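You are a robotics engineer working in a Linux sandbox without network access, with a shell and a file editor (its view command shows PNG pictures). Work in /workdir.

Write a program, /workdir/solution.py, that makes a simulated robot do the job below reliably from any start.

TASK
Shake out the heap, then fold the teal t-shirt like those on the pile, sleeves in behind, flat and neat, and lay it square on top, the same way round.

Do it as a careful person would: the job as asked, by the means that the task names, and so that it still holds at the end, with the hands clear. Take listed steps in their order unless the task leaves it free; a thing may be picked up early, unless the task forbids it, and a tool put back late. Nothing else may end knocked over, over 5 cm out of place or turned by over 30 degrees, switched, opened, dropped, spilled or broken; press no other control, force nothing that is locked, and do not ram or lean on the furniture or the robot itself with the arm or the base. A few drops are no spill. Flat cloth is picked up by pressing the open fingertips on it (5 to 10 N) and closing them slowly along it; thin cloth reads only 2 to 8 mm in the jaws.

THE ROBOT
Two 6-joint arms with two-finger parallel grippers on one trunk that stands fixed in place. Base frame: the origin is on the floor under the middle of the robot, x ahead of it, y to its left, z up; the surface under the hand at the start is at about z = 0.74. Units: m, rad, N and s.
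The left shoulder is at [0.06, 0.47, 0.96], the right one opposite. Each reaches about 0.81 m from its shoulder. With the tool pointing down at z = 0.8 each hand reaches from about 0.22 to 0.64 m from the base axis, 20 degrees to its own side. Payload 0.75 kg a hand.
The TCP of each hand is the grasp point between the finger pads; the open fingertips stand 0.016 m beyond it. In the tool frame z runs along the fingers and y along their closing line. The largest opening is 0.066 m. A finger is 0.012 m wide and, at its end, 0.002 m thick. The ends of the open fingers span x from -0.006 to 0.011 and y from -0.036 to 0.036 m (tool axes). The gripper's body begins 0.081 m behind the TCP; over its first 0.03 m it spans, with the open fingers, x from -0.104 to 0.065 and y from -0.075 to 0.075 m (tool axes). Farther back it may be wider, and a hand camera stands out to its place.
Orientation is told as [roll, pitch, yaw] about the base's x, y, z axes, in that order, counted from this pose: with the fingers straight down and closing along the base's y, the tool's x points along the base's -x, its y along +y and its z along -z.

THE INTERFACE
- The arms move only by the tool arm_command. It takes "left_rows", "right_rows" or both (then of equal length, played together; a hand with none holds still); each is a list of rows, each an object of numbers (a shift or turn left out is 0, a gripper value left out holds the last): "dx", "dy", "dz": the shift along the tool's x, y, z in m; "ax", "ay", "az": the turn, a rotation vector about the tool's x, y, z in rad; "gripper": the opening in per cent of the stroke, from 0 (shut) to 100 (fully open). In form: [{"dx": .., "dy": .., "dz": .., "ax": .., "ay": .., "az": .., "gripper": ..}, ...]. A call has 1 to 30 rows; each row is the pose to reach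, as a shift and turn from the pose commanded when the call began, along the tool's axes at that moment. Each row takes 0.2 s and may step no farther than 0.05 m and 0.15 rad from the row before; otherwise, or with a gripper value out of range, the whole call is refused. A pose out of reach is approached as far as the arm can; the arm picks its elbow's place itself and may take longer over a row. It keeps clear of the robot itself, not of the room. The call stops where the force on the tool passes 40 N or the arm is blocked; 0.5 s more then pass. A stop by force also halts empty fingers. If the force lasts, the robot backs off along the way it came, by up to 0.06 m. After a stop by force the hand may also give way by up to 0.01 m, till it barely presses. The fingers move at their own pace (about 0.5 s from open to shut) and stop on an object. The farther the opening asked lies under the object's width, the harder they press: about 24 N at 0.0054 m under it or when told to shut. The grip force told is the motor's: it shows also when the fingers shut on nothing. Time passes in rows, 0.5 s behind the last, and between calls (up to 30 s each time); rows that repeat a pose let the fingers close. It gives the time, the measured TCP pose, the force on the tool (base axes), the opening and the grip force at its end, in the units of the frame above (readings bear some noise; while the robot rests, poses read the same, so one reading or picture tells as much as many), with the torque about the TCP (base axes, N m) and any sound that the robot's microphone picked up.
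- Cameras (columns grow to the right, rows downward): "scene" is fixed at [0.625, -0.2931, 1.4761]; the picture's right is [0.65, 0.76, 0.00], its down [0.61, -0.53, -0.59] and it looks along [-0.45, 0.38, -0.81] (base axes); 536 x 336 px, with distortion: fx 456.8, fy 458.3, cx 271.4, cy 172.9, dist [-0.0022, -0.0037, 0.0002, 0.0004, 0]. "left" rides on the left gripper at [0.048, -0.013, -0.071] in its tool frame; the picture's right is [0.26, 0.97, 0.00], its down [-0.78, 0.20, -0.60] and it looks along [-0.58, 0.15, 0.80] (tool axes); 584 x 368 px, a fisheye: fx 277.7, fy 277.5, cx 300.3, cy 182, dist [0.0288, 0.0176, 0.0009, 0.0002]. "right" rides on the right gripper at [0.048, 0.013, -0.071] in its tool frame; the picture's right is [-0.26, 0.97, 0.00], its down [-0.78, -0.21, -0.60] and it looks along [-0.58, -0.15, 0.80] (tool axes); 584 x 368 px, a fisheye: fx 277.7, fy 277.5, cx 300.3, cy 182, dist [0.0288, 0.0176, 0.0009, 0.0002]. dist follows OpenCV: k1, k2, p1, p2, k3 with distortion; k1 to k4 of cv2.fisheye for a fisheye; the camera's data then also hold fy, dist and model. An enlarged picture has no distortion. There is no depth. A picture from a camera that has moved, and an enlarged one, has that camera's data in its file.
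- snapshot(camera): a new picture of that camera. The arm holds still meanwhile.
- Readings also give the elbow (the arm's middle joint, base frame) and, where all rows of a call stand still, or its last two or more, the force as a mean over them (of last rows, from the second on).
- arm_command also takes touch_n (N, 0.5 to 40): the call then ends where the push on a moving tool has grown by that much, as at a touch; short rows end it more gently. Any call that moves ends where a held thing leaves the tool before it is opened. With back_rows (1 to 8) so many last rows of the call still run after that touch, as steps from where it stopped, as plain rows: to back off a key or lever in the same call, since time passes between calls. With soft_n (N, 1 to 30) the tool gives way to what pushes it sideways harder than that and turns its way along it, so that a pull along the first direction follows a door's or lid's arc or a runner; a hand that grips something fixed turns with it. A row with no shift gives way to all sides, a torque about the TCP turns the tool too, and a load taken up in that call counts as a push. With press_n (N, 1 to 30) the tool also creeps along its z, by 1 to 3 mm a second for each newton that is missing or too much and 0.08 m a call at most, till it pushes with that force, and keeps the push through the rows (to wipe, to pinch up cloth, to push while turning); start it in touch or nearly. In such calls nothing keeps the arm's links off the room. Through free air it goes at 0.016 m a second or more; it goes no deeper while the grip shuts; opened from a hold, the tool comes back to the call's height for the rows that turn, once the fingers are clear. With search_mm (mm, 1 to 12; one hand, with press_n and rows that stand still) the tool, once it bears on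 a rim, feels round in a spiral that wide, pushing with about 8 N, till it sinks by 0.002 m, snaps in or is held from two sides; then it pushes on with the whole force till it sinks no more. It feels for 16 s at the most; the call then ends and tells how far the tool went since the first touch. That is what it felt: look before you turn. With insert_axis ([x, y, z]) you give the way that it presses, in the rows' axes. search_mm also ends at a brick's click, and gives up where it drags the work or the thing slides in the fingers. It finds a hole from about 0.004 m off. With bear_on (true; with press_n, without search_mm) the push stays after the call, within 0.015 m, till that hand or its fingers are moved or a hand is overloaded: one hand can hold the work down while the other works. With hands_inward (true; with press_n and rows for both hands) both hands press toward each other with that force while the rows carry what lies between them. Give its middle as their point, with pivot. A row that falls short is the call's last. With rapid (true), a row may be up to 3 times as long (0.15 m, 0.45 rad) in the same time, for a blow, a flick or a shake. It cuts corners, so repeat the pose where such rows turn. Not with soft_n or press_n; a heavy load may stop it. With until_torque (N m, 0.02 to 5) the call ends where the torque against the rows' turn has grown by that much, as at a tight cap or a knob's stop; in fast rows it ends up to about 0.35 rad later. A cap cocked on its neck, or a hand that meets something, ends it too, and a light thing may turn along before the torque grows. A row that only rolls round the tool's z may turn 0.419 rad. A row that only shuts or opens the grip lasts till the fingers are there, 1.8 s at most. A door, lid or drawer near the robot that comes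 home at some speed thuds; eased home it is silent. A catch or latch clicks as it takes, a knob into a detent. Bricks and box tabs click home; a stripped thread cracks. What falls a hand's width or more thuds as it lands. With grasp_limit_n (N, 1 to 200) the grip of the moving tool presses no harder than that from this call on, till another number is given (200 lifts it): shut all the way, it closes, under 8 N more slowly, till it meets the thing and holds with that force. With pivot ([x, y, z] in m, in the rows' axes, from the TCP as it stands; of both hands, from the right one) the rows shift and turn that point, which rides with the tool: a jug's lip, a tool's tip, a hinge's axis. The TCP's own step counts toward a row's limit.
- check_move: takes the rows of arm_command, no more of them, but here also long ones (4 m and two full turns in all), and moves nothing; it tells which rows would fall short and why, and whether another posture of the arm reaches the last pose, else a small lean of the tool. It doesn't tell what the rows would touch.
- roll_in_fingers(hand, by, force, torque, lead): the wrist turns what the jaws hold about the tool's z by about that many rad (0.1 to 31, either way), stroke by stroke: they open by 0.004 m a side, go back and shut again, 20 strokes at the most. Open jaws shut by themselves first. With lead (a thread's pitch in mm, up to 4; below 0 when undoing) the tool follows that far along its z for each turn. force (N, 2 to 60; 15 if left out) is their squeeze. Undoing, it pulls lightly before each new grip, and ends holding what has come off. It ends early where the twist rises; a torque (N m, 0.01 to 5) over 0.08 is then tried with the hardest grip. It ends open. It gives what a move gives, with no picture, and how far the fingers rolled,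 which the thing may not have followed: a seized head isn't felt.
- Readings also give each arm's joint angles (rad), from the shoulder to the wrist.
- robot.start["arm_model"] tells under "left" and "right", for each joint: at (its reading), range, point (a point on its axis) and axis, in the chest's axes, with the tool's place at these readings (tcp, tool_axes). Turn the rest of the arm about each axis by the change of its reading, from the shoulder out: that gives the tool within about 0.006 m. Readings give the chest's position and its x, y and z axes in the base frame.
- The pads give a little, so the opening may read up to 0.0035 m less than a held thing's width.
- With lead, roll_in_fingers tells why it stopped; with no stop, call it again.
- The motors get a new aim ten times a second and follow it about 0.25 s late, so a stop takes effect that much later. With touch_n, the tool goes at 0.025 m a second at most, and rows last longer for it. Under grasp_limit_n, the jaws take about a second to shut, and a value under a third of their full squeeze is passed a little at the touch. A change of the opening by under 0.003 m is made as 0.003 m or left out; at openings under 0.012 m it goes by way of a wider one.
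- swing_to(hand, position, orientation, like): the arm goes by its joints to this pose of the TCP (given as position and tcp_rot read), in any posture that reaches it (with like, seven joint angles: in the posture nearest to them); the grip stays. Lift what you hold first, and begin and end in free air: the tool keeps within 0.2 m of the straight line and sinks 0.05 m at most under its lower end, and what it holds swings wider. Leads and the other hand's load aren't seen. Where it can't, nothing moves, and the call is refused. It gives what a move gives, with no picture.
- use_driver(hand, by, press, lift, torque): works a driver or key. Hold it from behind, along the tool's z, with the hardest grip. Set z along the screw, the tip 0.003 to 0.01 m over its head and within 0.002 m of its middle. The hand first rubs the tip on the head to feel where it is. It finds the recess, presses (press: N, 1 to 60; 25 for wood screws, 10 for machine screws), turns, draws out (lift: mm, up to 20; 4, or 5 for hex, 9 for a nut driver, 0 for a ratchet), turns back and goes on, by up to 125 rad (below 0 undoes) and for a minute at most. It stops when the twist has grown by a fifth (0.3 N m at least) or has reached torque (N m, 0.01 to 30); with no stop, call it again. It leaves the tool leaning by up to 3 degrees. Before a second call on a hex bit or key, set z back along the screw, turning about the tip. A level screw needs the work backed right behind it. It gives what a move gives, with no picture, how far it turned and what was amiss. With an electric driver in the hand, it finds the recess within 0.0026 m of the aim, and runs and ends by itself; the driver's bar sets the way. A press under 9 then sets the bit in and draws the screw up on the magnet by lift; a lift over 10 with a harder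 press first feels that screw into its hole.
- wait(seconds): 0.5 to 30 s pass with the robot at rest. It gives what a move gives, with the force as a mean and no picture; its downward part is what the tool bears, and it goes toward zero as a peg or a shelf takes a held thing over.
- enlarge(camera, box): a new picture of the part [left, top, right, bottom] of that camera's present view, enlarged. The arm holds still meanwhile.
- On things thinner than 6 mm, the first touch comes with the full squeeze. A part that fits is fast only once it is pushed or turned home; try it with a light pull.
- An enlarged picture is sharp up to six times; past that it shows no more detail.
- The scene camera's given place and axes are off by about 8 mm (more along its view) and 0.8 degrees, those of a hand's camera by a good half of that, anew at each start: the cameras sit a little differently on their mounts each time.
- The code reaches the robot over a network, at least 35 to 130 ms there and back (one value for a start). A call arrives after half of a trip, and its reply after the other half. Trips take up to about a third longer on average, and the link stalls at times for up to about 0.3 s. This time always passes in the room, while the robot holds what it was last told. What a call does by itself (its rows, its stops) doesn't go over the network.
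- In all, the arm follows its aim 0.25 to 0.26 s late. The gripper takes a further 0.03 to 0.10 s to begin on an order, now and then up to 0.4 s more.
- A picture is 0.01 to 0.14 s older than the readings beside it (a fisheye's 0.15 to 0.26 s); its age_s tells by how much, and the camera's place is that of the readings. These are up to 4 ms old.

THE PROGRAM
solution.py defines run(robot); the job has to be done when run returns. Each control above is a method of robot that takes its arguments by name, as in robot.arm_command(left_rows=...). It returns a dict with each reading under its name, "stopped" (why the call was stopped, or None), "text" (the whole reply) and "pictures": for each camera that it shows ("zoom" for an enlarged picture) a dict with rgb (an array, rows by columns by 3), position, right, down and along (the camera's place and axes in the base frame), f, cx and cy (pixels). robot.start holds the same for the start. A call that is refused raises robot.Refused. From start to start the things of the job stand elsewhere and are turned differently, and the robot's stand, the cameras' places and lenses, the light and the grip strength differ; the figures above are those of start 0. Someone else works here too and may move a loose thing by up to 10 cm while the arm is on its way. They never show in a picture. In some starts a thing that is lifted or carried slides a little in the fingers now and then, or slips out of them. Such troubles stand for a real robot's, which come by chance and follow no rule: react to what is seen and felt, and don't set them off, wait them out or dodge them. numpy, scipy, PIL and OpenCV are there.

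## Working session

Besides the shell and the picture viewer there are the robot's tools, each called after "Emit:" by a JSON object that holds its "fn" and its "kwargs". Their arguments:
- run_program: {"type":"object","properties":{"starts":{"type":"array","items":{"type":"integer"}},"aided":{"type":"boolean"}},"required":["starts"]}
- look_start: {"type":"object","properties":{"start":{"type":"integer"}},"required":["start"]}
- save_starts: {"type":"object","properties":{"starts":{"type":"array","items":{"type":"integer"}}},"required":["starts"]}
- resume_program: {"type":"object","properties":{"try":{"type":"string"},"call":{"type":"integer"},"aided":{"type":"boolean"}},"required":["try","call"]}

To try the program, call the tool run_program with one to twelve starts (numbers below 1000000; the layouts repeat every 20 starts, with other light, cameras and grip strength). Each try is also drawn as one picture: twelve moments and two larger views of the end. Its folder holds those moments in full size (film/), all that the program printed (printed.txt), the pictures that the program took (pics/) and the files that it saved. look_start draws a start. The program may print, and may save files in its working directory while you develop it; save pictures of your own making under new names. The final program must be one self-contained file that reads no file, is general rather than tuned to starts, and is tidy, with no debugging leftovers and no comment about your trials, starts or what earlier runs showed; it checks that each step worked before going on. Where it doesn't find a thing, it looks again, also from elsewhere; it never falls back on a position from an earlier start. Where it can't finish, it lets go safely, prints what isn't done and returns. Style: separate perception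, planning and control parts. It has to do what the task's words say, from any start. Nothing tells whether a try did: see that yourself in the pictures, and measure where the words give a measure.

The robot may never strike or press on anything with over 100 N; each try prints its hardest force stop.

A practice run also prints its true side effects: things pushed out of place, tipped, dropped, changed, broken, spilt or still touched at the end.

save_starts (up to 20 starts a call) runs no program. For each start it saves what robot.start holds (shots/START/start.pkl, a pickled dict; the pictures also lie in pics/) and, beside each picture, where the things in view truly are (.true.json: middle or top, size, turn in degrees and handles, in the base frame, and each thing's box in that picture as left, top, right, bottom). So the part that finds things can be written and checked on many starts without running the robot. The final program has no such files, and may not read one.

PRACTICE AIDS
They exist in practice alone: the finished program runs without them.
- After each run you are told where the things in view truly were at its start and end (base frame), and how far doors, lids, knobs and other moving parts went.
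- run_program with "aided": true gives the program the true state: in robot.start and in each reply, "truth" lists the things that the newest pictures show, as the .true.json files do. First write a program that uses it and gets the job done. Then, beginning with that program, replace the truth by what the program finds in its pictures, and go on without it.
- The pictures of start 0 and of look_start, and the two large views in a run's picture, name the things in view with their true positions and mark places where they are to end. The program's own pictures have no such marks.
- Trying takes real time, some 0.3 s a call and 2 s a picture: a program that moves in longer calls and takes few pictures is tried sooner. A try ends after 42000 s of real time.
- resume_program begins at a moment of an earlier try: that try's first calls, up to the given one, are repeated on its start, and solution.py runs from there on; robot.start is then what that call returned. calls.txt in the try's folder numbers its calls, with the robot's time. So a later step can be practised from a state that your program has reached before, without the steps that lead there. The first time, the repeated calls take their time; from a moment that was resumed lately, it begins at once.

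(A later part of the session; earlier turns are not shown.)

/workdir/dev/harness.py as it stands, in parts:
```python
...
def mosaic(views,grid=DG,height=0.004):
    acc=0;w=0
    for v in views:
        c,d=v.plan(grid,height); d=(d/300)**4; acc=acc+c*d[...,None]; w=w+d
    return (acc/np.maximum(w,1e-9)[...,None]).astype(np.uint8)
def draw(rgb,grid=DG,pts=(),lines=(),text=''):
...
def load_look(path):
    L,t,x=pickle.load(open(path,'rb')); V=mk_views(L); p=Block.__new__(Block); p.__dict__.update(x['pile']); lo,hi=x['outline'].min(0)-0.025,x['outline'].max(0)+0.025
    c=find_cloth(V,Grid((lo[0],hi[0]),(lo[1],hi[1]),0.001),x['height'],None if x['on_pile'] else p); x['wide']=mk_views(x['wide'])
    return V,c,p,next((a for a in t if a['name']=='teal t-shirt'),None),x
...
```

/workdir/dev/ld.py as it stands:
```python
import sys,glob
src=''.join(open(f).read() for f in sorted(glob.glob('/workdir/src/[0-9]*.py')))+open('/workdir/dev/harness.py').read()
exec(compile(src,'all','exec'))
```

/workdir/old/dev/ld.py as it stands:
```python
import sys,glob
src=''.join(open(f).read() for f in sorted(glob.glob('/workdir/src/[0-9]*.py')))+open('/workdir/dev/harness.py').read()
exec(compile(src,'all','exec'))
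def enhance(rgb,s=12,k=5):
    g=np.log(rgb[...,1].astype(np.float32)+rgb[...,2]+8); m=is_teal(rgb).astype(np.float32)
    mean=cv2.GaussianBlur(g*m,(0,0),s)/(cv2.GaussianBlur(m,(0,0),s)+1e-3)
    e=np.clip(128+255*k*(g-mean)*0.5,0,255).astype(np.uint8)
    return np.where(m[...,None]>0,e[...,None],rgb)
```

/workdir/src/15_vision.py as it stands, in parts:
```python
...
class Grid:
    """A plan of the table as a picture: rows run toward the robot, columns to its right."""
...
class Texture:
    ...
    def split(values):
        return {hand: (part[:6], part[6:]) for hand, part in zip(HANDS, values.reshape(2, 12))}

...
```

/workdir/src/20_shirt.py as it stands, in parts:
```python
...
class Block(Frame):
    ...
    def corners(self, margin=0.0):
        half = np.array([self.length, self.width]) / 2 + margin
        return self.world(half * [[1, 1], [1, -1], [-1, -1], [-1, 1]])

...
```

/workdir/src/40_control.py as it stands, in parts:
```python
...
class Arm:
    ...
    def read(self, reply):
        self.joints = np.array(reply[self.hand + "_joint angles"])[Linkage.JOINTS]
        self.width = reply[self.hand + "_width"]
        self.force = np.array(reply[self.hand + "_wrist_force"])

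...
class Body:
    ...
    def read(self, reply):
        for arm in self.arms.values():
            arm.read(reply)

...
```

```bash
cd /workdir && for s in 24 25 26 27 28 29 30 31 32 33 34 35; do echo "== $s $(grep -o '# LAY [a-z]*\|# HANG\|# TROUBLE.*' runs/048_start$s/log.txt | sed 's/# //;s/LAY //' | tr '\n' ' ' | cut -c1-250)"; grep '# STRIP\|# PACKET\|# clamped\|# HALVE' runs/048_start$s/log.txt | cut -c1-210; done
cat > dev/fin.py <<'EOF'
exec(open('/workdir/dev/ld.py').read())
import sys
rows=[]
for d in sorted(glob.glob(f'/workdir/runs/{sys.argv[1]}_start*')):
    s=d.split('start')[-1]
    if len(sys.argv)>2 and s not in sys.argv[2:]: continue
    L=open(d+'/log.txt').read().split('\n'); look=None; picks={}
    for l in L:
        if '# LOOK' in l: look=int(l.split()[2])
        if '# SHIRT' in l: picks={'flat':look}
        if '# STRIP' in l: picks['strip']=look
        if '# PACKET' in l:
            if 'CLAMPED' in picks: picks['final']=look
            else: picks.setdefault('packet',look)
        if '# clamped True' in l: picks['CLAMPED']=1
    row=[]
    for k in ('flat','strip','packet','final'):
        sc=0.0016
        if k in picks:
            V,c,p,t,x=load_look(f'{d}/views_{picks[k]:03d}.pkl'); m=p.origin if k=='final' else c.centre
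            w={'flat':0.26,'strip':0.14,'packet':0.15,'final':0.16}[k]
            G=Grid((m[0]-0.24,m[0]+0.24),(m[1]-w,m[1]+w),sc); im=mosaic(V,G,x['height']); im=(255*(im/255.)**0.8).astype(np.uint8)
            im=draw(im,G,text=s,lines=[(p.corners(),(0,255,255))] if k=='final' else ())
        else: im=np.zeros((300,10,3),np.uint8)
        W=int({'flat':0.52,'strip':0.28,'packet':0.3,'final':0.32}[k]/sc); o=np.zeros((300,W,3),np.uint8); im=im[:300,:W]; o[:im.shape[0],:im.shape[1]]=im; row.append(o)
    rows.append(np.hstack(row))
if len(rows)%2: rows.append(rows[0]*0)
cv2.imwrite('/workdir/m.png',np.vstack([np.hstack(rows[i:i+2]) for i in range(0,len(rows),2)]))
EOF
python3 dev/fin.py 048
```

```text
== 24 HANG HANG ends shoulders shoulders hem 
  # STRIP {'shoulders': [0.097, -0.079], 'middle': [0.098, -0.075], 'hem': [0.087, -0.077]} [0.176, 0.172, 0.163] 0.422
  # HALVE {'left': [-0.38, -0.055, -0.092, -0.055, -0.8, 0.75], 'right': [-0.391, 0.044, -0.08, 0.044, 0.7, 0.75]}
  # PACKET [0.381, -0.113, -162.605, 0.223, 0.186] fill 0.921 out 0.006 print inf overhang 0.536
  # PACKET [0.38, -0.113, -162.515, 0.223, 0.186] fill 0.921 out 0.006 print inf overhang 0.51
  # PACKET [0.38, -0.113, -162.63, 0.223, 0.186] fill 0.922 out 0.006 print inf overhang 0.503
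  # clamped True [0.0065, 0.0078]
  # PACKET [0.363, 0.212, 26.858, 0.205, 0.209] fill 0.916 out 0.007 print 0.018 overhang 0.033
== 25 HANG HANG ends hem hem hem 
  # STRIP {'shoulders': [0.081, -0.092], 'middle': [0.092, -0.097], 'hem': [0.073, -0.082]} [0.172, 0.189, 0.155] 0.419
  # HALVE {'left': [-0.381, -0.05, -0.084, -0.05, -0.7, 0.75], 'right': [-0.385, 0.043, -0.084, 0.043, 0.7, 0.75]}
  # PACKET [0.372, -0.071, -169.584, 0.211, 0.186] fill 0.926 out 0.006 print inf overhang 0.555
  # PACKET [0.372, -0.071, -169.676, 0.211, 0.186] fill 0.927 out 0.006 print inf overhang 0.501
  # PACKET [0.372, -0.071, -169.53, 0.211, 0.186] fill 0.927 out 0.006 print inf overhang 0.495
  # clamped True [0.0071, 0.006]
  # PACKET [0.461, 0.222, -8.315, 0.2, 0.186] fill 0.947 out 0.01 print 0.001 overhang 0.022
  # PACKET [0.464, 0.284, -6.586, 0.2, 0.188] fill 0.944 out 0.008 print 0.002 overhang 0.017
== 26 HANG shoulders hem shoulders hem TROUBLE <run_path>.Trouble: the pile is out of reach 
  # STRIP {'shoulders': [0.092, -0.08], 'middle': [0.106, -0.076], 'hem': [0.087, -0.078]} [0.171, 0.182, 0.165] 0.416
  # HALVE {'left': [-0.393, -0.059, -0.072, -0.059, -1.0, 0.75], 'right': [-0.393, 0.047, -0.072, 0.047, 0.7, 0.75]}
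  # PACKET [0.365, -0.044, -166.439, 0.231, 0.181] fill 0.933 out 0.008 print inf overhang 0.545
== 27 HANG HANG ends hem shoulders shoulders hem TROUBLE <run_path>.Trouble: the hem is out of reach 
  # STRIP {'shoulders': [0.104, -0.077], 'middle': [0.113, -0.081], 'hem': [0.081, -0.069]} [0.181, 0.194, 0.15] 0.42
== 28 HANG HANG ends shoulders shoulders hem 
  # STRIP {'shoulders': [0.092, -0.088], 'middle': [0.104, -0.095], 'hem': [0.084, -0.093]} [0.18, 0.199, 0.178] 0.43
  # HALVE {'left': [-0.371, -0.064, -0.092, -0.064, -0.7, 0.75], 'right': [-0.391, 0.048, -0.088, 0.048, 0.7, 0.75]}
  # PACKET [0.387, -0.049, -173.556, 0.225, 0.203] fill 0.931 out 0.007 print inf overhang 0.547
  # PACKET [0.387, -0.049, -173.643, 0.225, 0.202] fill 0.929 out 0.007 print inf overhang 0.533
  # PACKET [0.387, -0.049, -173.678, 0.225, 0.202] fill 0.93 out 0.007 print inf overhang 0.528
  # PACKET [0.387, -0.049, -173.809, 0.225, 0.202] fill 0.93 out 0.006 print inf overhang 0.523
  # clamped False [0.007, 0.0038]
  # PACKET [0.384, -0.055, -171.778, 0.226, 0.201] fill 0.928 out 0.009 print inf overhang 0.531
  # clamped True [0.0067, 0.0058]
  # PACKET [0.43, 0.26, -25.528, 0.199, 0.199] fill 0.907 out 0.011 print 0.017 overhang 0.027
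  # PACKET [0.437, 0.283, -23.091, 0.199, 0.199] fill 0.907 out 0.01 print 0.017 overhang 0.025
== 29 HANG HANG ends hem shoulders shoulders hem 
  # STRIP {'shoulders': [0.093, -0.076], 'middle': [0.1, -0.084], 'hem': [0.08, -0.066]} [0.169, 0.184, 0.146] 0.427
  # HALVE {'left': [-0.362, -0.042, -0.112, -0.042, -0.8, 0.75], 'right': [-0.405, 0.043, -0.072, 0.043, 0.7, 0.75]}
  # PACKET [0.369, -0.121, -163.546, 0.213, 0.184] fill 0.926 out 0.004 print inf overhang 0.578
  # PACKET [0.368, -0.121, -163.66, 0.214, 0.184] fill 0.924 out 0.004 print inf overhang 0.563
  # clamped True [0.0056, 0.008]
  # PACKET [0.394, 0.237, 5.553, 0.214, 0.201] fill 0.914 out 0.012 print 0.016 overhang 0.026
  # PACKET [0.393, 0.246, 5.549, 0.215, 0.198] fill 0.917 out 0.013 print 0.015 overhang 0.032
== 30 HANG HANG ends shoulders shoulders hem shoulders hem 
  # STRIP {'shoulders': [0.088, -0.077], 'middle': [0.094, -0.082], 'hem': [0.082, -0.078]} [0.165, 0.176, 0.16] 0.421
  # HALVE {'left': [-0.371, -0.053, -0.1, -0.053, -0.8, 0.75], 'right': [-0.377, 0.049, -0.092, 0.049, 0.7, 0.75]}
  # PACKET [0.392, -0.109, -165.945, 0.206, 0.186] fill 0.919 out 0.008 print inf overhang 0.509
  # PACKET [0.392, -0.109, -165.912, 0.206, 0.186] fill 0.918 out 0.008 print inf overhang 0.503
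  # clamped False [0.0019, 0.0092]
  # PACKET [0.392, -0.111, -164.293, 0.208, 0.187] fill 0.91 out 0.006 print inf overhang 0.505
  # clamped True [0.0078, 0.0067]
  # PACKET [0.332, 0.213, 33.608, 0.229, 0.173] fill 0.93 out 0.014 print inf overhang 0.034
  # PACKET [0.434, 0.278, 31.856, 0.213, 0.177] fill 0.968 out 0.017 print inf overhang 0.019
== 31 HANG HANG ends hem shoulders shoulders hem 
  # STRIP {'shoulders': [0.096, -0.087], 'middle': [0.094, -0.09], 'hem': [0.072, -0.079]} [0.182, 0.184, 0.151] 0.425
  # HALVE {'left': [-0.374, -0.048, -0.1, -0.048, -0.7, 0.75], 'right': [-0.393, 0.045, -0.08, 0.045, 0.7, 0.75]}
  # PACKET [0.377, -0.09, -170.019, 0.219, 0.191] fill 0.922 out 0.008 print inf overhang 0.552
  # PACKET [0.377, -0.09, -169.94, 0.219, 0.191] fill 0.922 out 0.007 print inf overhang 0.465
  # clamped True [0.0074, 0.0092]
  # PACKET [0.434, 0.207, 14.431, 0.218, 0.189] fill 0.928 out 0.016 print 0.002 overhang 0.012
  # PACKET [0.413, 0.292, 11.713, 0.217, 0.193] fill 0.902 out 0.008 print 0.001 overhang 0.016
== 32 HANG HANG ends shoulders shoulders hem TROUBLE <run_path>.Trouble: the hem is out of reach 
  # STRIP {'shoulders': [0.095, -0.083], 'middle': [0.101, -0.084], 'hem': [0.082, -0.068]} [0.178, 0.185, 0.15] 0.423
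== 33 HANG HANG ends shoulders shoulders hem 
  # STRIP {'shoulders': [0.098, -0.088], 'middle': [0.102, -0.092], 'hem': [0.084, -0.076]} [0.186, 0.194, 0.16] 0.423
  # HALVE {'left': [-0.377, -0.052, -0.096, -0.052, -0.8, 0.75], 'right': [-0.398, 0.048, -0.072, 0.048, 0.9, 0.75]}
  # PACKET [0.361, -0.057, 179.824, 0.212, 0.19] fill 0.949 out 0.01 print inf overhang 0.545
  # PACKET [0.36, -0.057, 179.738, 0.212, 0.19] fill 0.945 out 0.011 print inf overhang 0.537
  # PACKET [0.36, -0.057, 179.766, 0.212, 0.19] fill 0.948 out 0.011 print inf overhang 0.53
  # clamped True [0.0098, 0.0106]
  # PACKET [0.42, 0.255, -17.229, 0.207, 0.189] fill 0.936 out 0.019 print 0.009 overhang 0.014
  # PACKET [0.424, 0.267, -16.337, 0.208, 0.187] fill 0.935 out 0.019 print 0.011 overhang 0.018
== 34 HANG HANG ends TROUBLE <run_path>.Trouble: the cloth is not in the fingers HANG HANG ends shoulders shoulders TROUBLE <run_path>.Trouble: the cloth is not in the fingers HANG HANG ends hem shoulders TROUBLE <run_path>.Trouble: the cloth is not in the
== 35 HANG HANG ends shoulders shoulders hem TROUBLE <run_path>.Trouble: the hem is out of reach 
  # STRIP {'shoulders': [0.101, -0.086], 'middle': [0.115, -0.09], 'hem': [0.072, -0.075]} [0.186, 0.205, 0.147] 0.411
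```

View /workdir/m.png

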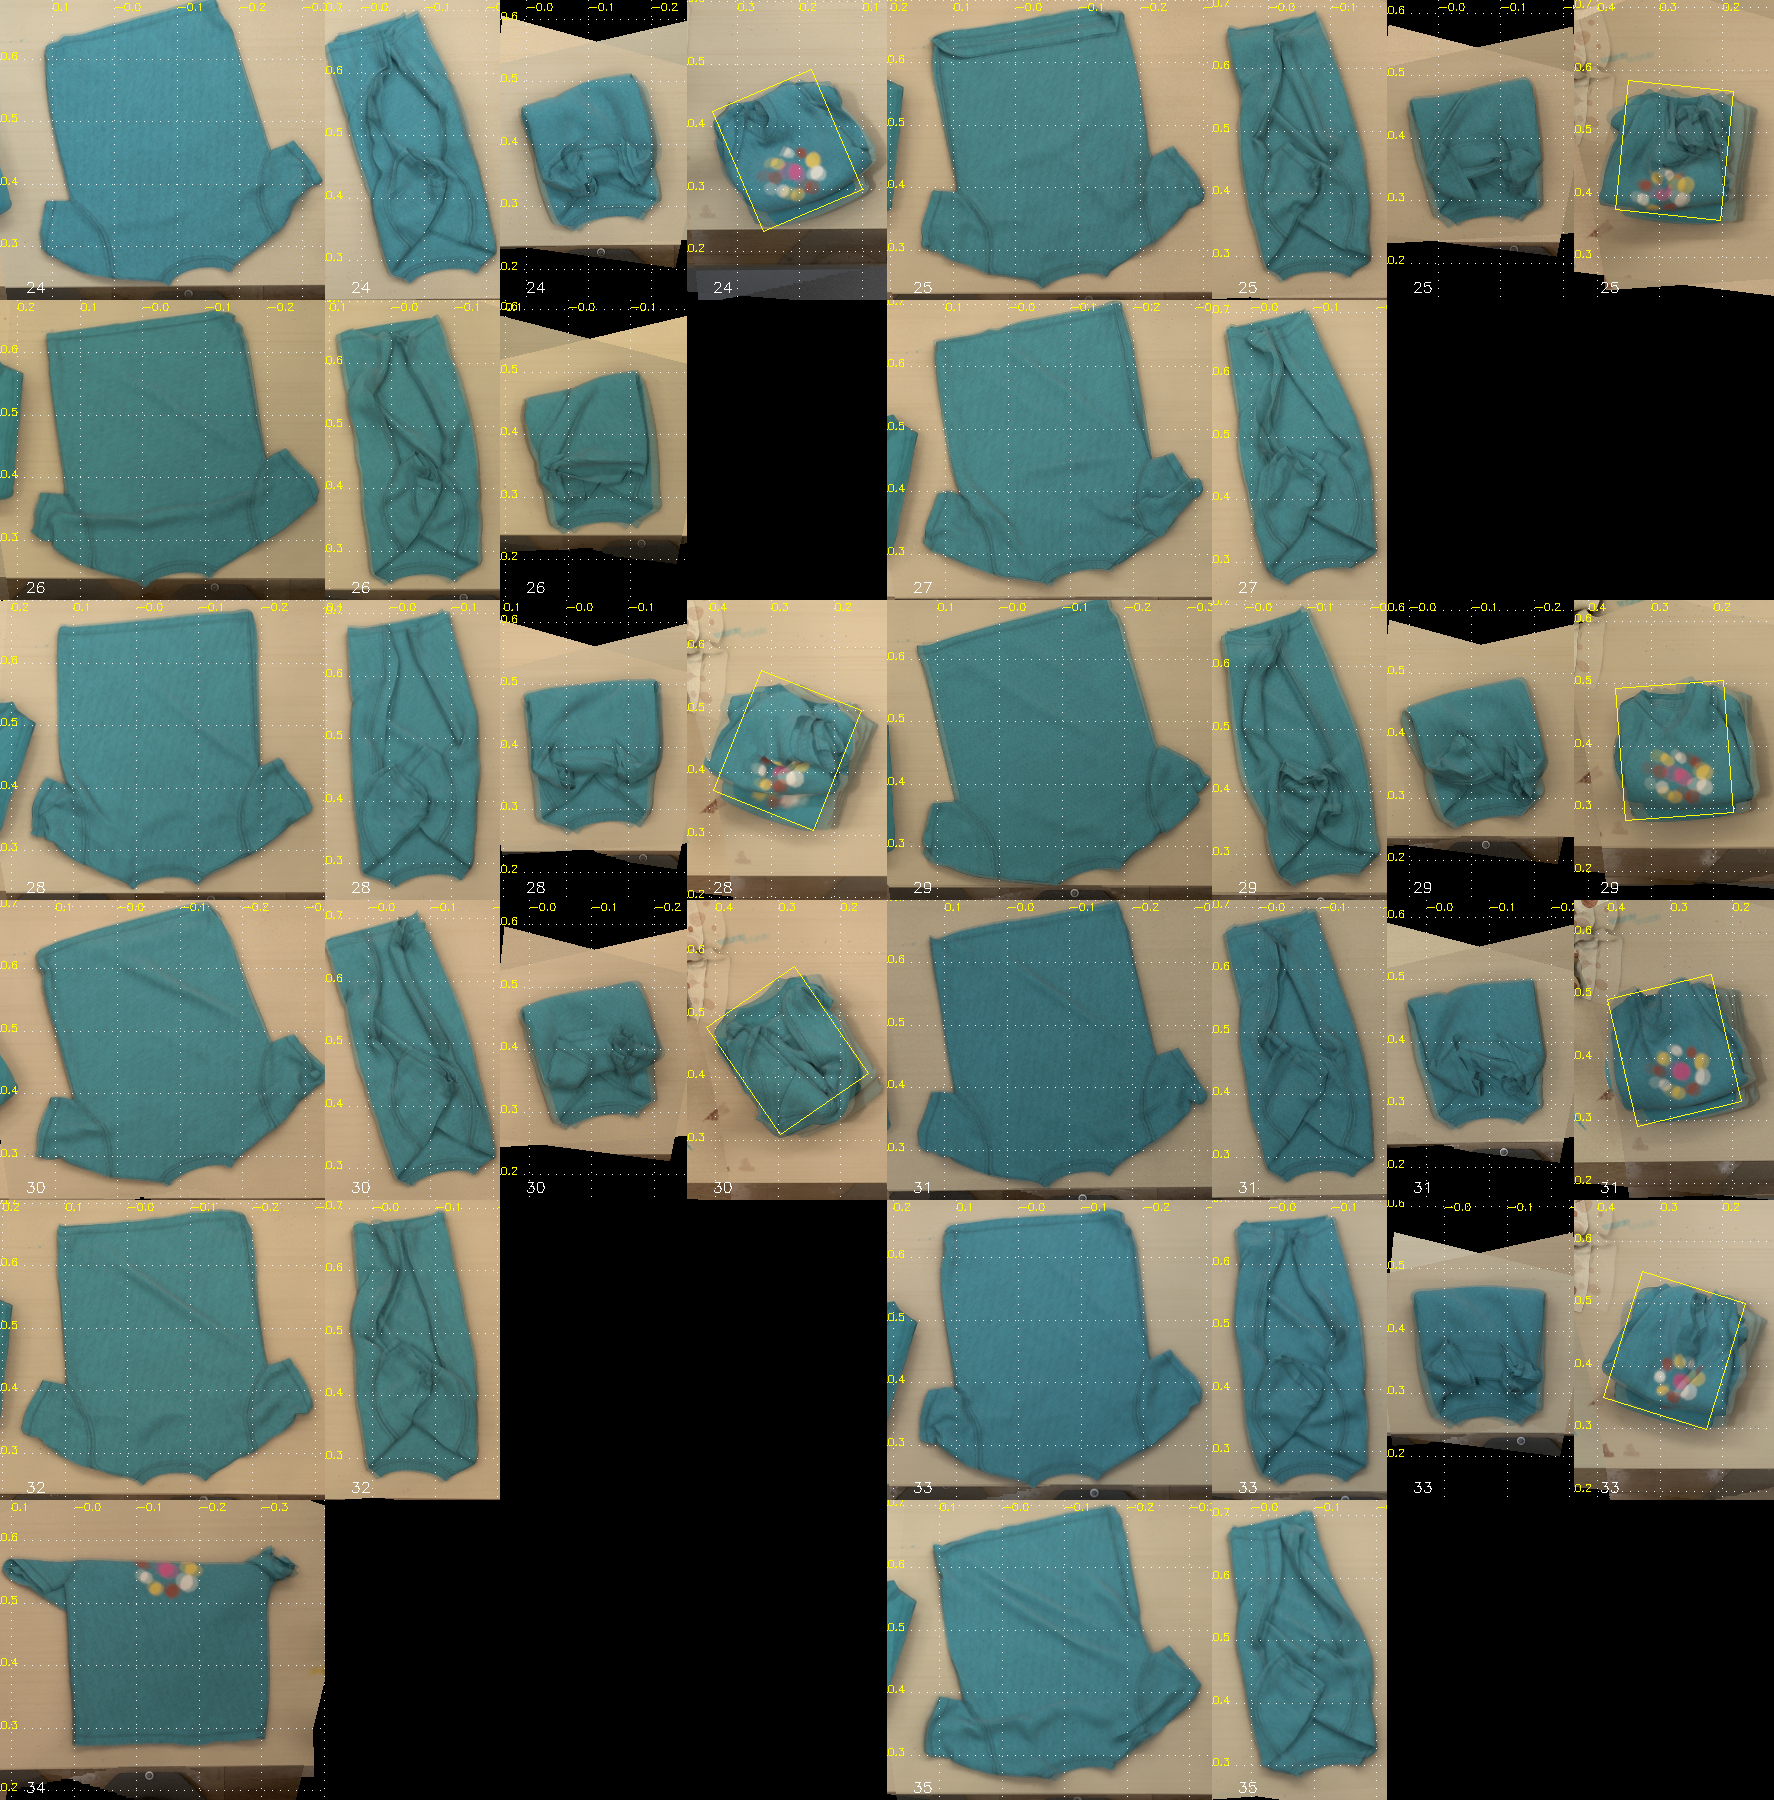

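```bash
cd /workdir && ls runs/048_start31/ runs/048_start31/film | head -60 | tr '\n' ' '; cat dev/sheet.py; python3 - <<'EOF'
import cv2,glob,numpy as np
I=[]
for s in (24,25,28,29,30,31,33):
    F=sorted(glob.glob(f'/workdir/runs/048_start{s}/pics/*zoom*.png'))[-2:]
    for f in F:
        im=cv2.imread(f); k=330/im.shape[0]; im=cv2.resize(im,None,fx=k,fy=k,interpolation=cv2.INTER_AREA); o=np.zeros((330,440,3),np.uint8); c=max(0,(im.shape[1]-440)//2); im=im[:330,c:c+440]; o[:im.shape[0],:im.shape[1]]=im; o=(255*(o/255.)**0.8).astype(np.uint8); cv2.putText(o,str(s),(5,20),0,0.6,(255,255,255)); I.append(o)
while len(I)%4: I.append(I[0]*0)
cv2.imwrite('/workdir/m.png',np.vstack([np.hstack(I[i:i+4]) for i in range(0,len(I),4)]))
EOF
```

```text
runs/048_start31/: calls.txt film film.png log.pkl log.txt pics printed.txt solution.py state_107.pkl state_124.pkl state_142.pkl state_161.pkl state_173.pkl state_187.pkl state_207.pkl state_219.pkl state_230.pkl state_243.pkl state_256.pkl state_270.pkl state_283.pkl state_44.pkl state_59.pkl state_74.pkl state_91.pkl views_044.pkl views_059.pkl views_074.pkl views_091.pkl views_107.pkl views_124.pkl views_142.pkl views_161.pkl views_173.pkl views_187.pkl views_207.pkl views_219.pkl views_230.pkl views_243.pkl views_256.pkl views_270.pkl views_283.pkl  runs/048_start31/film: 00_0s.png 01_19s.png 02_43s.png 03_82s.png 04_108s.png 05_129s.png 06_163s.png 07_193s.png 08_241s.png 09_283s.png 10_350s.png 11_401s.png # usage: sheet.py scale cols pattern... : one tile for each look, re-running perception
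exec(open('/workdir/dev/ld.py').read())
def tile(f,sc,box=None,annot=True):
    V,c,p,t,x=load_look(f); cen=(x['outline'].min(0)+x['outline'].max(0))/2; h=box or 0.27
    g=Grid(cen[0]+np.array([-h,h]),cen[1]+np.array([-h,h]),0.001/sc); v=max(V,key=lambda v:v.plan(g,x['height'])[1].sum())
    fine=Grid(cen[0]+np.array([-h,h]),cen[1]+np.array([-h,h]),min(0.001,0.001/sc)); col,d=v.plan(fine,x['height']); col=col*(d>0)[...,None]
    L=np.log(col[...,1:].sum(-1,dtype=np.float32)+8); m=is_teal(col).astype(np.float32); mean=cv2.GaussianBlur(L*m,(0,0),14)/(cv2.GaussianBlur(m,(0,0),14)+1e-3)
    e=np.clip(150+255*1.6*(L-mean),0,255); col=np.where(m[...,None]>0,(e[...,None]*[0.6,1,1]),col).astype(np.uint8); col=cv2.resize(col,g.shape[::-1],interpolation=cv2.INTER_AREA)
    pts=[] if not t else [(q,k) for q,k in zip(t['own_corners']+[t['neck']],[(0,255,0),(0,255,0),(255,0,255),(255,0,255),(0,255,255)])]; txt=f.split('start')[1].split('/')[0]+':'+f[-7:-4]; lines=[]
    if annot and x['height']<0.005 and c:
        s=Shirt(V,c); txt+=f" y{s.yoke.score:.1f} {'F'*int(s.lies_flat)}{'H'*int(s.shows_hem)}{'U'*int(s.face_up)}{'S'*int(s.is_smooth())} a{c.area:.3f}"
        if s.shows_yoke: pts+=[(q,(0,0,255)) for q in s.yoke.shoulders]
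        if s.shows_hem: pts+=[(q,(0,0,255)) for q in s.flat.hem]
    return draw(col,g,pts,lines,txt)
def sheet(I,cols,name='/workdir/m.png'):
    h=max(i.shape[0] for i in I); w=max(i.shape[1] for i in I); R=-(-len(I)//cols); out=np.zeros((R*h,cols*w,3),np.uint8)
    for k,i in enumerate(I): out[k//cols*h:k//cols*h+i.shape[0],k%cols*w:k%cols*w+i.shape[1]]=i
    cv2.imwrite(name,out); print(len(I),out.shape)
if __name__=='__main__':
    sc=float(sys.argv[1]); cols=int(sys.argv[2]); box=float(os.environ.get('BOX',0.27))
    sheet([tile(f,sc,box) for p in sys.argv[3:] for f in sorted(glob.glob(p))],cols,os.environ.get('OUT','/workdir/m.png'))
```

View /workdir/m.png

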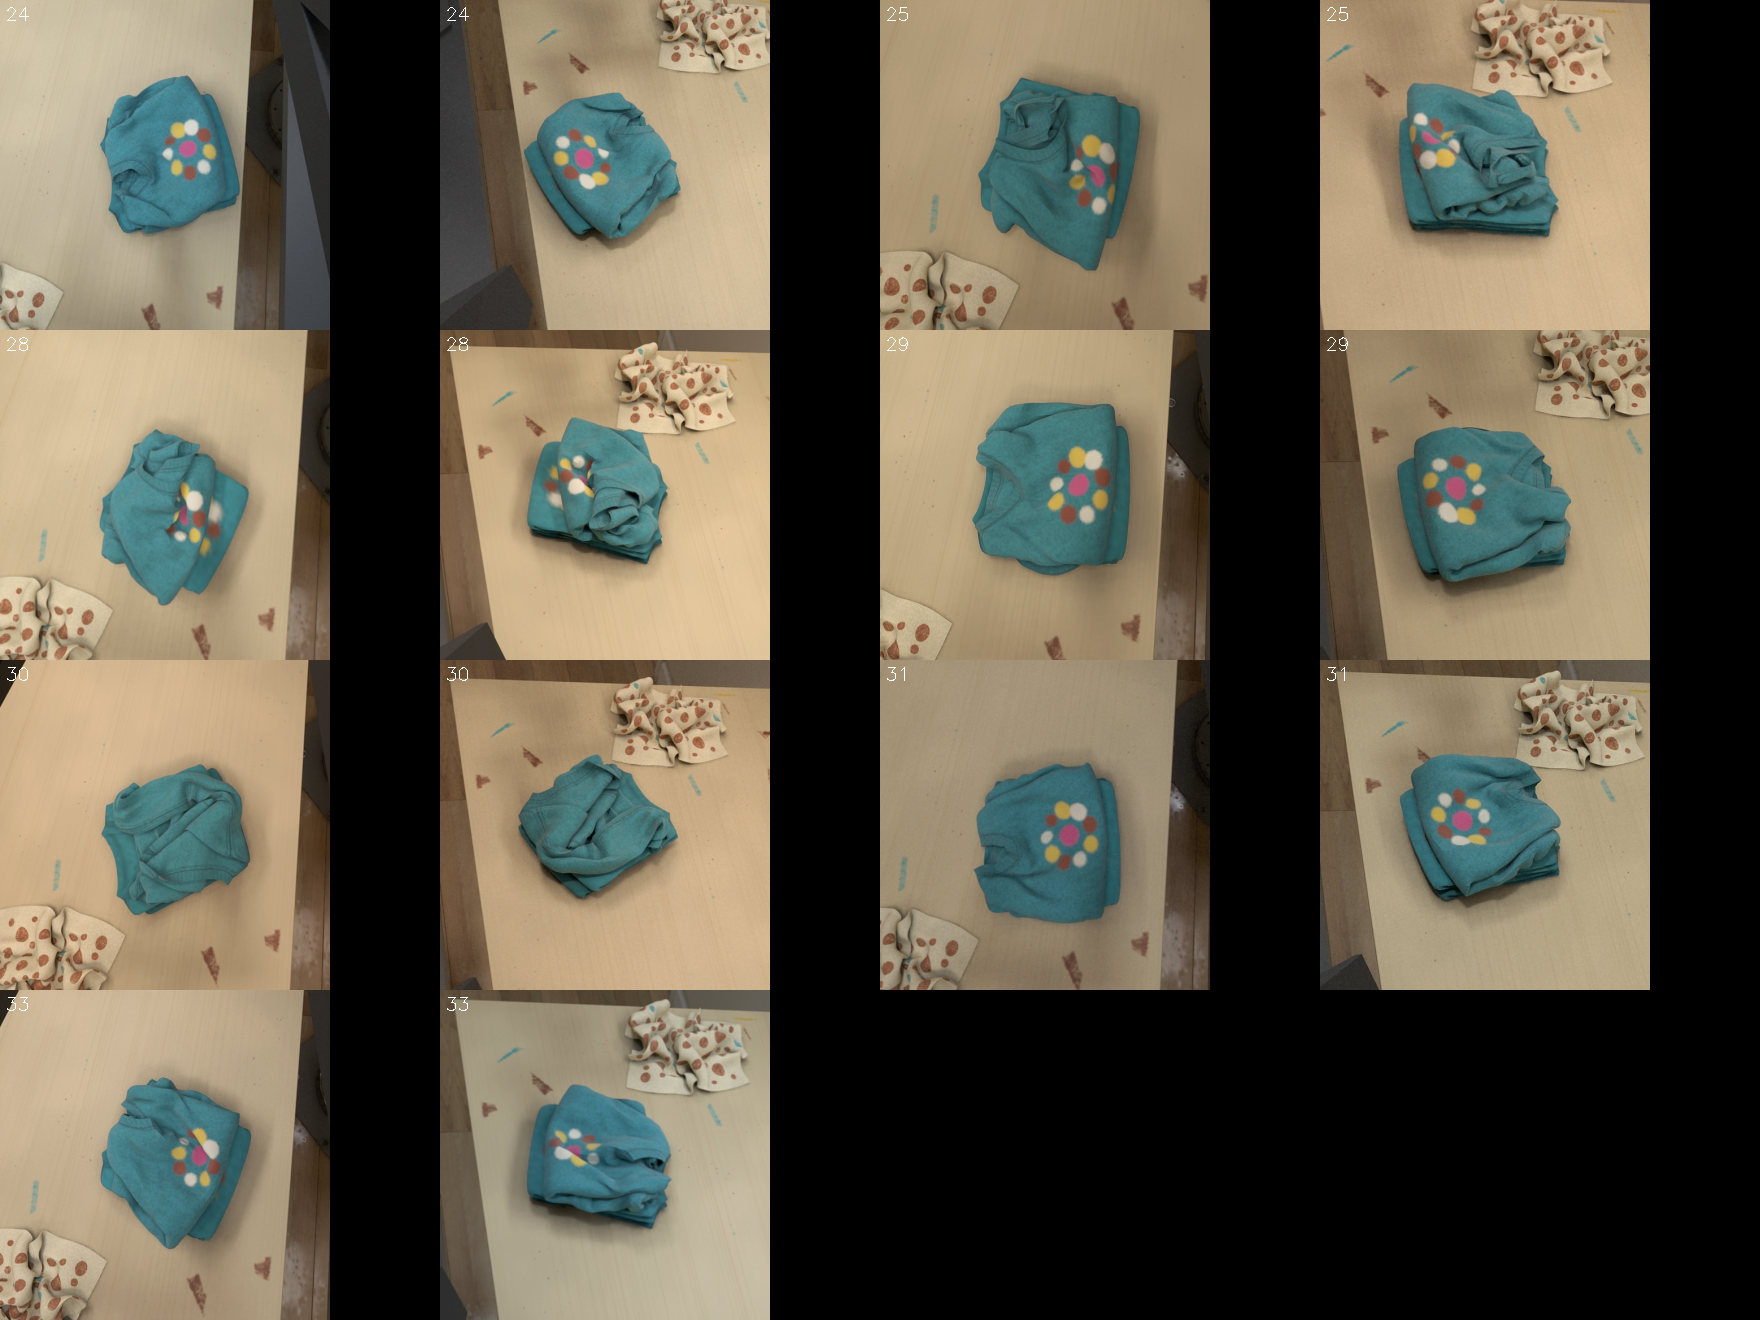

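```bash
cd /workdir && ls dev old | tr '\n' ' '; echo; for r in runs/0[0-3]* runs/04[0-7]*; do n=$(basename $r); echo -n "$n:$(ls $r | grep -c 'jpg\|png') "; done | fold -w 200; echo; diff <(sed -n '/^class Halving/,/^def withdrawal/p' old/v047/30_plan.py) /dev/null | cut -c3- | head -130
```

```text
dev: after.py b.sh base0.py cal1.py choose_cal.py choose_views.py dry.py e.py e1.py e37.py e38.py e43.py fin.py fm.pkl harness.py hmap.py hook.py kin.py ld.py lib1.py mock.py mon.sh mont.py p37.py p38.py p43.py sag.py sheet.py show.sh v35.py v36.py viz.py widths.py xs.py  old: dev src v034 v035 v036 v047 
002_start1:0 003_start5:1 004_start10:1 004_start16:1 004_start5:1 004_start7:1 005_start10:3 005_start2:3 005_start5:3 006_start10:5 006_start16:4 006_start5:5 006_start7:5 007_start5:3 008_start5:2 
009_start5:3 010_start5:3 011_start5:4 012_start5:4 013_start5:4 014_start5:1 015_start5:4 016_start5:4 017_start5:1 018_start5:4 019_start5:3 020_start5:7 021_start5:4 022_start5:1 023_start5:4 024_s
tart5:4 025_start5:4 026_start5:1 027_start5:7 028_start5:10 029_start5:7 030_start5:8 031_start5:5 032_start5:3 033_start5:3 034_start0:1 034_start1:1 034_start10:1 034_start16:1 034_start17:1 034_st
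art18:1 034_start19:1 034_start2:1 034_start3:1 034_start5:1 034_start8:1 034_start9:1 035_start0:1 035_start1:1 035_start10:1 035_start11:1 035_start2:1 035_start3:1 035_start4:1 035_start5:1 035_sta
rt6:1 035_start7:1 035_start8:1 035_start9:1 036_start12:1 036_start13:1 036_start14:1 036_start15:1 036_start16:1 036_start17:1 036_start18:1 036_start19:1 036_start20:1 036_start21:1 036_start22:1 0
36_start23:1 037_start22:16 038_start22:16 039_start22:7 040_start22:16 041_start22:16 042_start22:16 043_start22:1 044_start22:1 045_start22:9 046_start22:6 047_start22:9 
91d0
class Halving:
    """Both hands lift the shoulders and lay them over on the hem."""

    def __init__(self, cloth, strip):
        self.strip = strip
        edges, turn = cloth.edges(strip, -0.06, -0.04), wrap(strip.angle - np.pi)
        self.half = {hand: abs(edges[-OUTER[hand]]) - 0.014 for hand in HANDS}
        # The wrists lean away from each other, and from the robot's own body.
        self.axes = {hand: tool_axes(-OUTER[hand] * (np.pi / 2 + max(0.2, -OUTER[hand] * turn)), 0.5) for hand in HANDS}

    def poses(self, keys, spread=0.01):
        return {hand: [(above(self.strip.world([-back, -OUTER[hand] * (self.half[hand] + spread)]), height),
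                        self.axes[hand]) for back, height in keys] for hand in HANDS}

    def approach(self):
        return self.poses([(0.08, 0.14)], 0.04)

    def grips(self):
        return {hand: (path[0][0][:2], path[0][1]) for hand, path in self.poses([(0.042, 0.0)], 0.0).items()}

    def up(self):
        return self.poses([(0.048, 0.03), (0.05, 0.1), (0.055, 0.2)])

    def over(self):
        return self.poses([(0.14, 0.19), (0.25, 0.12), (0.323, 0.055), (0.349, 0.035)])

    def off(self):
        return self.poses([(0.352, 0.032), (0.374, 0.03), (0.379, 0.09)])

    def away(self):
        return self.poses([(0.27, 0.2)], 0.1)


def clamp_axes(hand, toward, tilt):
    """Fingers toward a heading, tilted from the vertical, one jaw over the other."""
    return rot_z(toward) @ rot_y(-tilt) @ rot_z(OUTER[hand] * np.pi / 2) @ TOOL_DOWN


class Carry:
    """Both hands clamp the shoulders with the hem under them, let the fold hang and lay it on the pile."""

    OPENING, DEPTH = 0.055, 0.028
    TILT = {"left": 0.55, "right": 0.78}

    def __init__(self, packet, pile, back=0.05):
        self.packet, self.pile, self.top = packet, pile, pile.height + 0.01
        ahead, self.hang = packet.length / 2 - back, packet.length - back
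        edges = packet.cloth.edges(packet, ahead - 0.03, ahead)
        self.held = {hand: np.array([ahead, edges[OUTER[hand]] - OUTER[hand] * self.DEPTH]) for hand in HANDS}
        self.toward = {"left": min(-1.3, -1.15 - pile.angle), "right": float(np.clip(1.2 - pile.angle, 0.85, 1.3))}

    def jaws(self, hand, short, height, opening):
        """The pose with the lower fingertip so far short of where it is to hold, and so high."""
        toward, tilt = self.toward[hand], self.TILT[hand]
        middle = self.held[hand] + direction(toward) * (opening / 2 * np.cos(tilt) - short)
        return (above(self.packet.world(middle), height + opening / 2 * np.sin(tilt)),
                clamp_axes(hand, self.packet.angle + toward, tilt))

    def closing(self, hand, height, widths):
        """Poses in which the lower finger goes on under the cloth while the upper one comes straight down."""
        return [self.jaws(hand, min(0.018, max(width - 0.006, 0) * np.cos(self.TILT[hand])), height, max(width, 0.008))
                for width in widths]

    def pose(self, hand, frame, back, height, roll):
        """The pose for the shirt lying in the frame, drawn back and up, the jaws rolled to let the fold hang."""
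        tip = above(frame.world(self.held[hand] + [-back, 0.003 * OUTER[hand]]), height)
        return tip, clamp_axes(hand, frame.angle + self.toward[hand], 0.8) @ rot_z(OUTER[hand] * roll)

    def lift(self):
        return {hand: [self.pose(hand, self.packet, *key) for key in (
            (0.004, 0.03, 0.15), (0.04, 0.1, 0.5), (0.09, self.top + self.hang + 0.02, 0.7))] for hand in HANDS}

    def above_pile(self, keys):
        target = Frame(self.pile.world([0.004, 0]), self.pile.angle)
        return {hand: [self.pose(hand, target, back, self.top + rise, roll) for back, rise, roll in keys] for hand in HANDS}

    def across(self):
        return self.above_pile([(self.hang - 0.025, self.hang + 0.02, 0.7)])

    def descent(self):
        return self.above_pile([(self.hang - 0.025, self.hang - 0.02, 0.7), (0.085, 0.105, 0.6), (0.035, 0.058, 0.4),
                                (0.004, 0.03, 0.2), (0.0, 0.016, 0.0)])

    def in_reach(self):
        """Whether the right hand can go all the way with its wrist still bent."""
        linkage = LINKAGE["right"]
        poses = [(tip, linkage.lean_to_reach(tip, axes)) for tip, axes in self.descent()["right"][::2]]
        return all(linkage.reaches(*pose) and linkage.inverse(*pose)[4] > 0.25 for pose in poses)


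def withdrawal(tip, axes):
```

```bash
cd /workdir && for f in dev/e*.py; do echo "--- $f: $(grep -o "note('[A-Za-z ]*'" $f | sort -u | tr '\n' ' ' | cut -c1-100) $(grep -m2 '^ *#' $f | tr '\n' ' ' | cut -c1-160)"; done; cat dev/e43.py; cat dev/p43.py | tail -30
```

```text
--- dev/e.py:  
--- dev/e1.py: note('cal' note('tips'  
--- dev/e37.py: note('END'  
--- dev/e38.py: note('END' note('P' note('clamped'  
--- dev/e43.py: note('END' note('P'  
import glob
def shot(tag,hands=HANDS):
    r=R()
    o=r.enlarge(camera='scene',box=P.get('box',[60,60,440,336])); cv2.imwrite(f'x_{r.n}_{tag}_s.png',o['pictures']['zoom']['rgb'][...,::-1])
    for h in hands: cv2.imwrite(f'x_{r.n}_{tag}_{h[0]}.png',r.snapshot(camera=h)['pictures'][h]['rgb'][...,::-1])
    t=r.shirt(); F=KEEP['F']
    loc=lambda q:r3([*F.local(q[:2]),q[2]-0.74])
    r.note(tag,t.get('top_z'),'corners',[loc(q) for q in t.get('corners')],'own',[loc(q) for q in t.get('own_corners')],'neck',loc(t.get('neck')),[(x['centre'],x.get('yaw')) for k,x in r.things.items() if k.startswith('folded')])
def run(robot):
    exec(open('/workdir/dev/p43.py').read(),globals())
    j=load_job(robot,*SRC); r=R(); V,cl,p,t,x=load_look(f'/workdir/runs/{SRC[0]}/views_{SRC[1]}.pkl'); r.note('P',P)
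    experiment(j,j.body,cl)
    r.note('END',r.clock,[(x['centre'],x.get('yaw')) for x in r.things.values()])
SRC=('036_start22',240)
P=dict(box=[60,100,400,336])
def piles(tag):
    p=JOB[0].eyes.pile; R().note('PILE',tag,r3([*p.origin,np.degrees(p.angle),p.length,p.width]),[(x['centre'],x.get('yaw')) for k,x in R().things.items() if k.startswith('folded')])
def experiment(j,b,cl):
    pk=Packet(cl,np.array([1,0.])); KEEP['F']=pk; home=j.eyes.pile; piles('home')
    for s in ([0,-0.06],):
        for p in pushes_for(j.eyes.pile,np.array(s),False): j.hands.push(p); j.eyes.pile=p.moved
        j.eyes.overlook(); piles('pushed')
    pile=j.eyes.pile; shot('a',[])
    c=Carry(pk,pile,0.098); c.DEPTH=0.04; c.__init__(pk,pile,0.098); j.hands.clamp(c); shot('b')
    b.move(c.lift(),0.15); b.move(c.across(),0.15,rest=3); KEEP['F']=Frame(pile.world([0.004,0]),pile.angle); shot('c',[])
    b.move(c.descent(),0.1,rest=1); shot('d',[]); j.hands.unclamp()
    views=j.eyes.overlook(); j.eyes.pile=pile; Packet(j.eyes.close_up(views,pile.corners(0.04),pile.height+0.022)[1],pile.axes[0]); shot('e',[])
    for p in pushes_for(pile,pile.local(home.origin),True): j.hands.push(p)
    KEEP['F']=Frame(home.world([0.004,0]),home.angle)
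    views=j.eyes.overlook(); j.eyes.pile=home; Packet(j.eyes.close_up(views,home.corners(0.04),pile.height+0.022)[1],pile.axes[0]); shot('z',[])
```

```bash
cd /workdir && cat dev/p37.py | cut -c1-220; echo ------; cat dev/p38.py | cut -c1-220; for r in 037 038 039 040 041 042; do echo "== $r"; grep '# ' runs/${r}_start22/log.txt | cut -c1-170 | head -4; done; cat dev/xs.py
```

```text
def experiment(j,c,b,top):
    w=P['inward']
    b.move({h:[tpose(c,h,0,0.035,0.7*w,c.first_tilt[h]),tpose(c,h,0.03,top+P['high']-0.01,w,0.8)] for h in HANDS},0.12,rest=1); shot('b')
    b.move({h:[tpose(c,h,s*c.share,top+P['high'],w,0.8 if h=='left' else None) for s in (0.25,0.6,1.0)] for h in HANDS},0.12,rest=1); shot('c')
    b.move({h:[tpose(c,h,c.share,top+P['touch'],w),tpose(c,h,c.share,top+0.6*P['touch']+0.4*P['low'],0.5*w),tpose(c,h,c.share,top+P['low'],0.002)] for h in HANDS},0.08,rest=1); shot('d')
    b.move({h:c.withdrawal(h,1.0) for h in HANDS},0.08,{h:0.04 for h in HANDS})
------
SRC=('036_start22',240)
P=dict(ahead=(0.04,0.03),toward=1.1,toward_l=-1.25,tl=0.66,tr=0.78,depth=0.032,first=0.012,nosweep=1.0,slack=0.002,aim=-0.01,aim_left=-0.035,stage=0.15,press=0.009)
KEYS=np.array([(-0.105,0.15,0.7),(-0.105,0.125,0.7),(-0.06,0.09,0.6),(-0.02,0.05,0.4),(0,0.025,0.3),(0,0.012,0)])
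def key(u): return [np.interp(u,np.arange(len(KEYS)),k) for k in KEYS.T]
def lay(c,h,u,top):
    f,z,r=key(u); return c.pose(h,1,f,top+z,r,np.interp(u,[1,4],[0.95,1.0]) if h=='right' else 0.85,turn=0.3*(h=='right'))
def experiment(j,c,b,top):
    clamp2(j,c); shot('a')
    b.move({h:[c.pose(h,0,-0.005,0.035,0.2),c.pose(h,0,-0.04,0.1,0.5,0.85),c.pose(h,0.03,-0.07,top+0.15,0.7,0.85)] for h in HANDS},0.15,rest=1); shot('b')
    b.move({h:[c.pose(h,s,-0.07-0.035*s,top+0.15,0.7,0.85+0.1*(s==1)*(h=='right'),turn=0.3*s*(h=='right')) for s in (0.3,0.65,1.0)] for h in HANDS},0.15,rest=2); shot('c')
    U=np.arange(0.25,5.01,0.25); Q=[LINKAGE['right'].inverse(*lay(c,'right',u,top)) for u in U]; n=next((i for i,q in enumerate(Q) if q[2]<0.3),len(U)); R().note('reach',n,len(U),np.array(Q)[::3])
    b.move({h:[lay(c,h,u,top) for u in U[:n]] for h in HANDS},0.1,rest=1); shot('d')
    withdraw(c,b,['right'])
    if n<len(U): b.move({'left':[lay(c,'left',u,top) for u in U[n:]]},0.1,rest=1)
    withdraw(c,b,['left'])
== 037
  # PACKET [0.561, -0.039, 8.695, 0.235, 0.197] fill 0.983 out 0.017 print 0.001 overhang 0.321
  # CLAMP packet [0.561, -0.039, 8.695, 0.235, 0.197] share 1.0 [1.5, 0.66, 1.0] [[0.006, 0.098], [-0.045, -0.108]]
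  # clamped 0.024 [0.0094, 0.0055]
  # a 0.784 [0.544, -0.041, 0.753] [[0.433, 0.053, 0.757], [0.48, -0.167, 0.75], [0.667, -0.116, 0.764], [0.648, 0.065, 0.752]] [0.667, -0.017, 0.746]
== 038
  # PACKET [0.561, -0.039, 8.695, 0.235, 0.197] fill 0.983 out 0.017 print 0.001 overhang 0.321
  # P {'ahead': -0.055, 'toward': 1.5, 'tl': 0.66, 'tr': 0.78, 'depth': 0.024, 'first': 0.004, 'nosweep': 1.0, 'slack': 0.002, 'aim': 0.0}
  # clamped [0.0062, 0.0047]
  # a 0.777 [-0.015, -0.003, 0.753] [[-0.11, 0.102, 0.764], [-0.096, -0.114, 0.75], [0.098, -0.102, 0.759], [0.107, 0.081, 0.754]] neck [0.113, -0.002, 0.747]
== 039
  # PACKET [0.561, -0.039, 8.695, 0.235, 0.197] fill 0.983 out 0.017 print 0.001 overhang 0.321
  # P {'ahead': 0.04, 'toward': 1.4, 'tl': 0.66, 'tr': 0.78, 'depth': 0.026, 'first': 0.004, 'nosweep': 1.0, 'slack': 0.003, 'aim': 0.0}
  # clamped [0.0285, 0.0277]
  # a 0.779 [-0.016, 0.0, 0.754] [[-0.119, 0.112, 0.756], [-0.105, -0.114, 0.754], [0.096, -0.1, 0.76], [0.107, 0.083, 0.753]] neck [0.115, 0.001, 0.746]
== 040
  # PACKET [0.561, -0.039, 8.695, 0.235, 0.197] fill 0.983 out 0.017 print 0.001 overhang 0.321
  # P {'ahead': (-0.015, -0.04), 'toward': 1.4, 'tl': 0.66, 'tr': 0.78, 'depth': 0.026, 'first': 0.004, 'nosweep': 1.0, 'slack': 0.002, 'aim': 0.0, 'up': 0.05}
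  # clamped [0.0047, 0.0043]
  # a 0.778 [-0.015, -0.001, 0.753] [[-0.109, 0.112, 0.76], [-0.096, -0.112, 0.756], [0.098, -0.102, 0.759], [0.108, 0.083, 0.753]] neck [0.114, -0.001, 0.747]
== 041
  # PACKET [0.561, -0.039, 8.695, 0.235, 0.197] fill 0.983 out 0.017 print 0.001 overhang 0.321
  # P {'ahead': (0.04, 0.03), 'toward': 1.1, 'toward_l': -1.25, 'tl': 0.66, 'tr': 0.78, 'depth': 0.028, 'first': 0.004, 'nosweep': 1.0, 'slack': 0.002, 'aim': 0.0, 'stage
  # clamped [0.0035, 0.0035]
  # a 0.783 [-0.013, -0.0, 0.754] [[-0.111, 0.114, 0.759], [-0.102, -0.113, 0.757], [0.095, -0.099, 0.761], [0.109, 0.084, 0.751]] neck [0.116, 0.001, 0.746]
== 042
  # PACKET [0.561, -0.039, 8.695, 0.235, 0.197] fill 0.983 out 0.017 print 0.001 overhang 0.321
  # P {'ahead': (0.04, 0.03), 'toward': 1.1, 'toward_l': -1.25, 'tl': 0.66, 'tr': 0.78, 'depth': 0.032, 'first': 0.012, 'nosweep': 1.0, 'slack': 0.002, 'aim': -0.01, 'aim
  # clamped [0.0066, 0.0035]
  # a 0.784 [-0.009, -0.001, 0.755] [[-0.102, 0.116, 0.757], [-0.099, -0.112, 0.759], [0.095, -0.096, 0.763], [0.113, 0.081, 0.752]] neck [0.117, 0.0, 0.746]
# usage: xs.py run : sheet of an experiment's pictures
import cv2,glob,sys,numpy as np
d='/workdir/runs/'+sys.argv[1]
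def fit(f,w=480,h=330):
    im=cv2.imread(f); k=min(w/im.shape[1],h/im.shape[0]); im=cv2.resize(im,None,fx=k,fy=k,interpolation=cv2.INTER_AREA); im=(255*(im/255.)**0.7).astype(np.uint8)
    t=np.zeros((h,w,3),np.uint8); t[:im.shape[0],:im.shape[1]]=im; cv2.putText(t,f.split('/')[-1][:-4],(5,20),0,0.6,(0,0,255),2); return t
F=sorted(glob.glob(d+'/x_*.png'),key=lambda f:int(f.split('/')[-1].split('_')[1]))
if len(sys.argv)>2: F=[f for f in F if f[-5] in sys.argv[2]]
I=[fit(f) for f in F]+[fit(f) for f in sorted(glob.glob(d+'/pics/*_zoom.png'),key=lambda f:int(f.split('/')[-1].split('_')[0]))][-(2+("_z_" in "".join(F))):][:2]
while len(I)%3: I.append(I[0]*0)
cv2.imwrite('/workdir/m.png',np.vstack([np.hstack(I[i:i+3]) for i in range(0,len(I),3)]))
```

```bash
cd /workdir && python3 - <<'EOF'
import cv2,glob,numpy as np
def fit(f,w=400,h=280):
    im=cv2.imread(f); k=min(w/im.shape[1],h/im.shape[0]); im=cv2.resize(im,None,fx=k,fy=k,interpolation=cv2.INTER_AREA); im=(255*(im/255.)**0.7).astype(np.uint8)
    t=np.zeros((h,w,3),np.uint8); t[:im.shape[0],:im.shape[1]]=im; cv2.putText(t,f.split('/')[3][:3]+f.split('/')[-1][:-4],(5,20),0,0.6,(0,0,255),2); return t
rows=[]
for r in ('038','040','042','047'):
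    d=f'/workdir/runs/{r}_start22'
    F=[f for f in sorted(glob.glob(d+'/x_*_s.png'),key=lambda f:int(f.split('/')[-1].split('_')[1]))]
    print(r,[f.split('/')[-1] for f in F])
    F=[f for f in F if f[-7] in 'bcd'][:3]
    Z=sorted(glob.glob(d+'/pics/*_zoom.png'),key=lambda f:int(f.split('/')[-1].split('_')[0]))
    rows.append(np.hstack([fit(f) for f in F+Z[-3:-2]]))
cv2.imwrite('/workdir/m.png',np.vstack(rows))
EOF
```

```text
038 ['x_244_a_s.png', 'x_248_b_s.png', 'x_252_c_s.png', 'x_256_d_s.png', 'x_265_z_s.png']
040 ['x_244_a_s.png', 'x_248_b_s.png', 'x_252_c_s.png', 'x_256_d_s.png', 'x_265_z_s.png']
042 ['x_244_a_s.png', 'x_248_b_s.png', 'x_252_c_s.png', 'x_256_d_s.png', 'x_266_z_s.png']
047 ['x_251_a_s.png', 'x_257_b_s.png', 'x_262_c_s.png', 'x_264_d_s.png', 'x_271_e_s.png', 'x_284_z_s.png']
```

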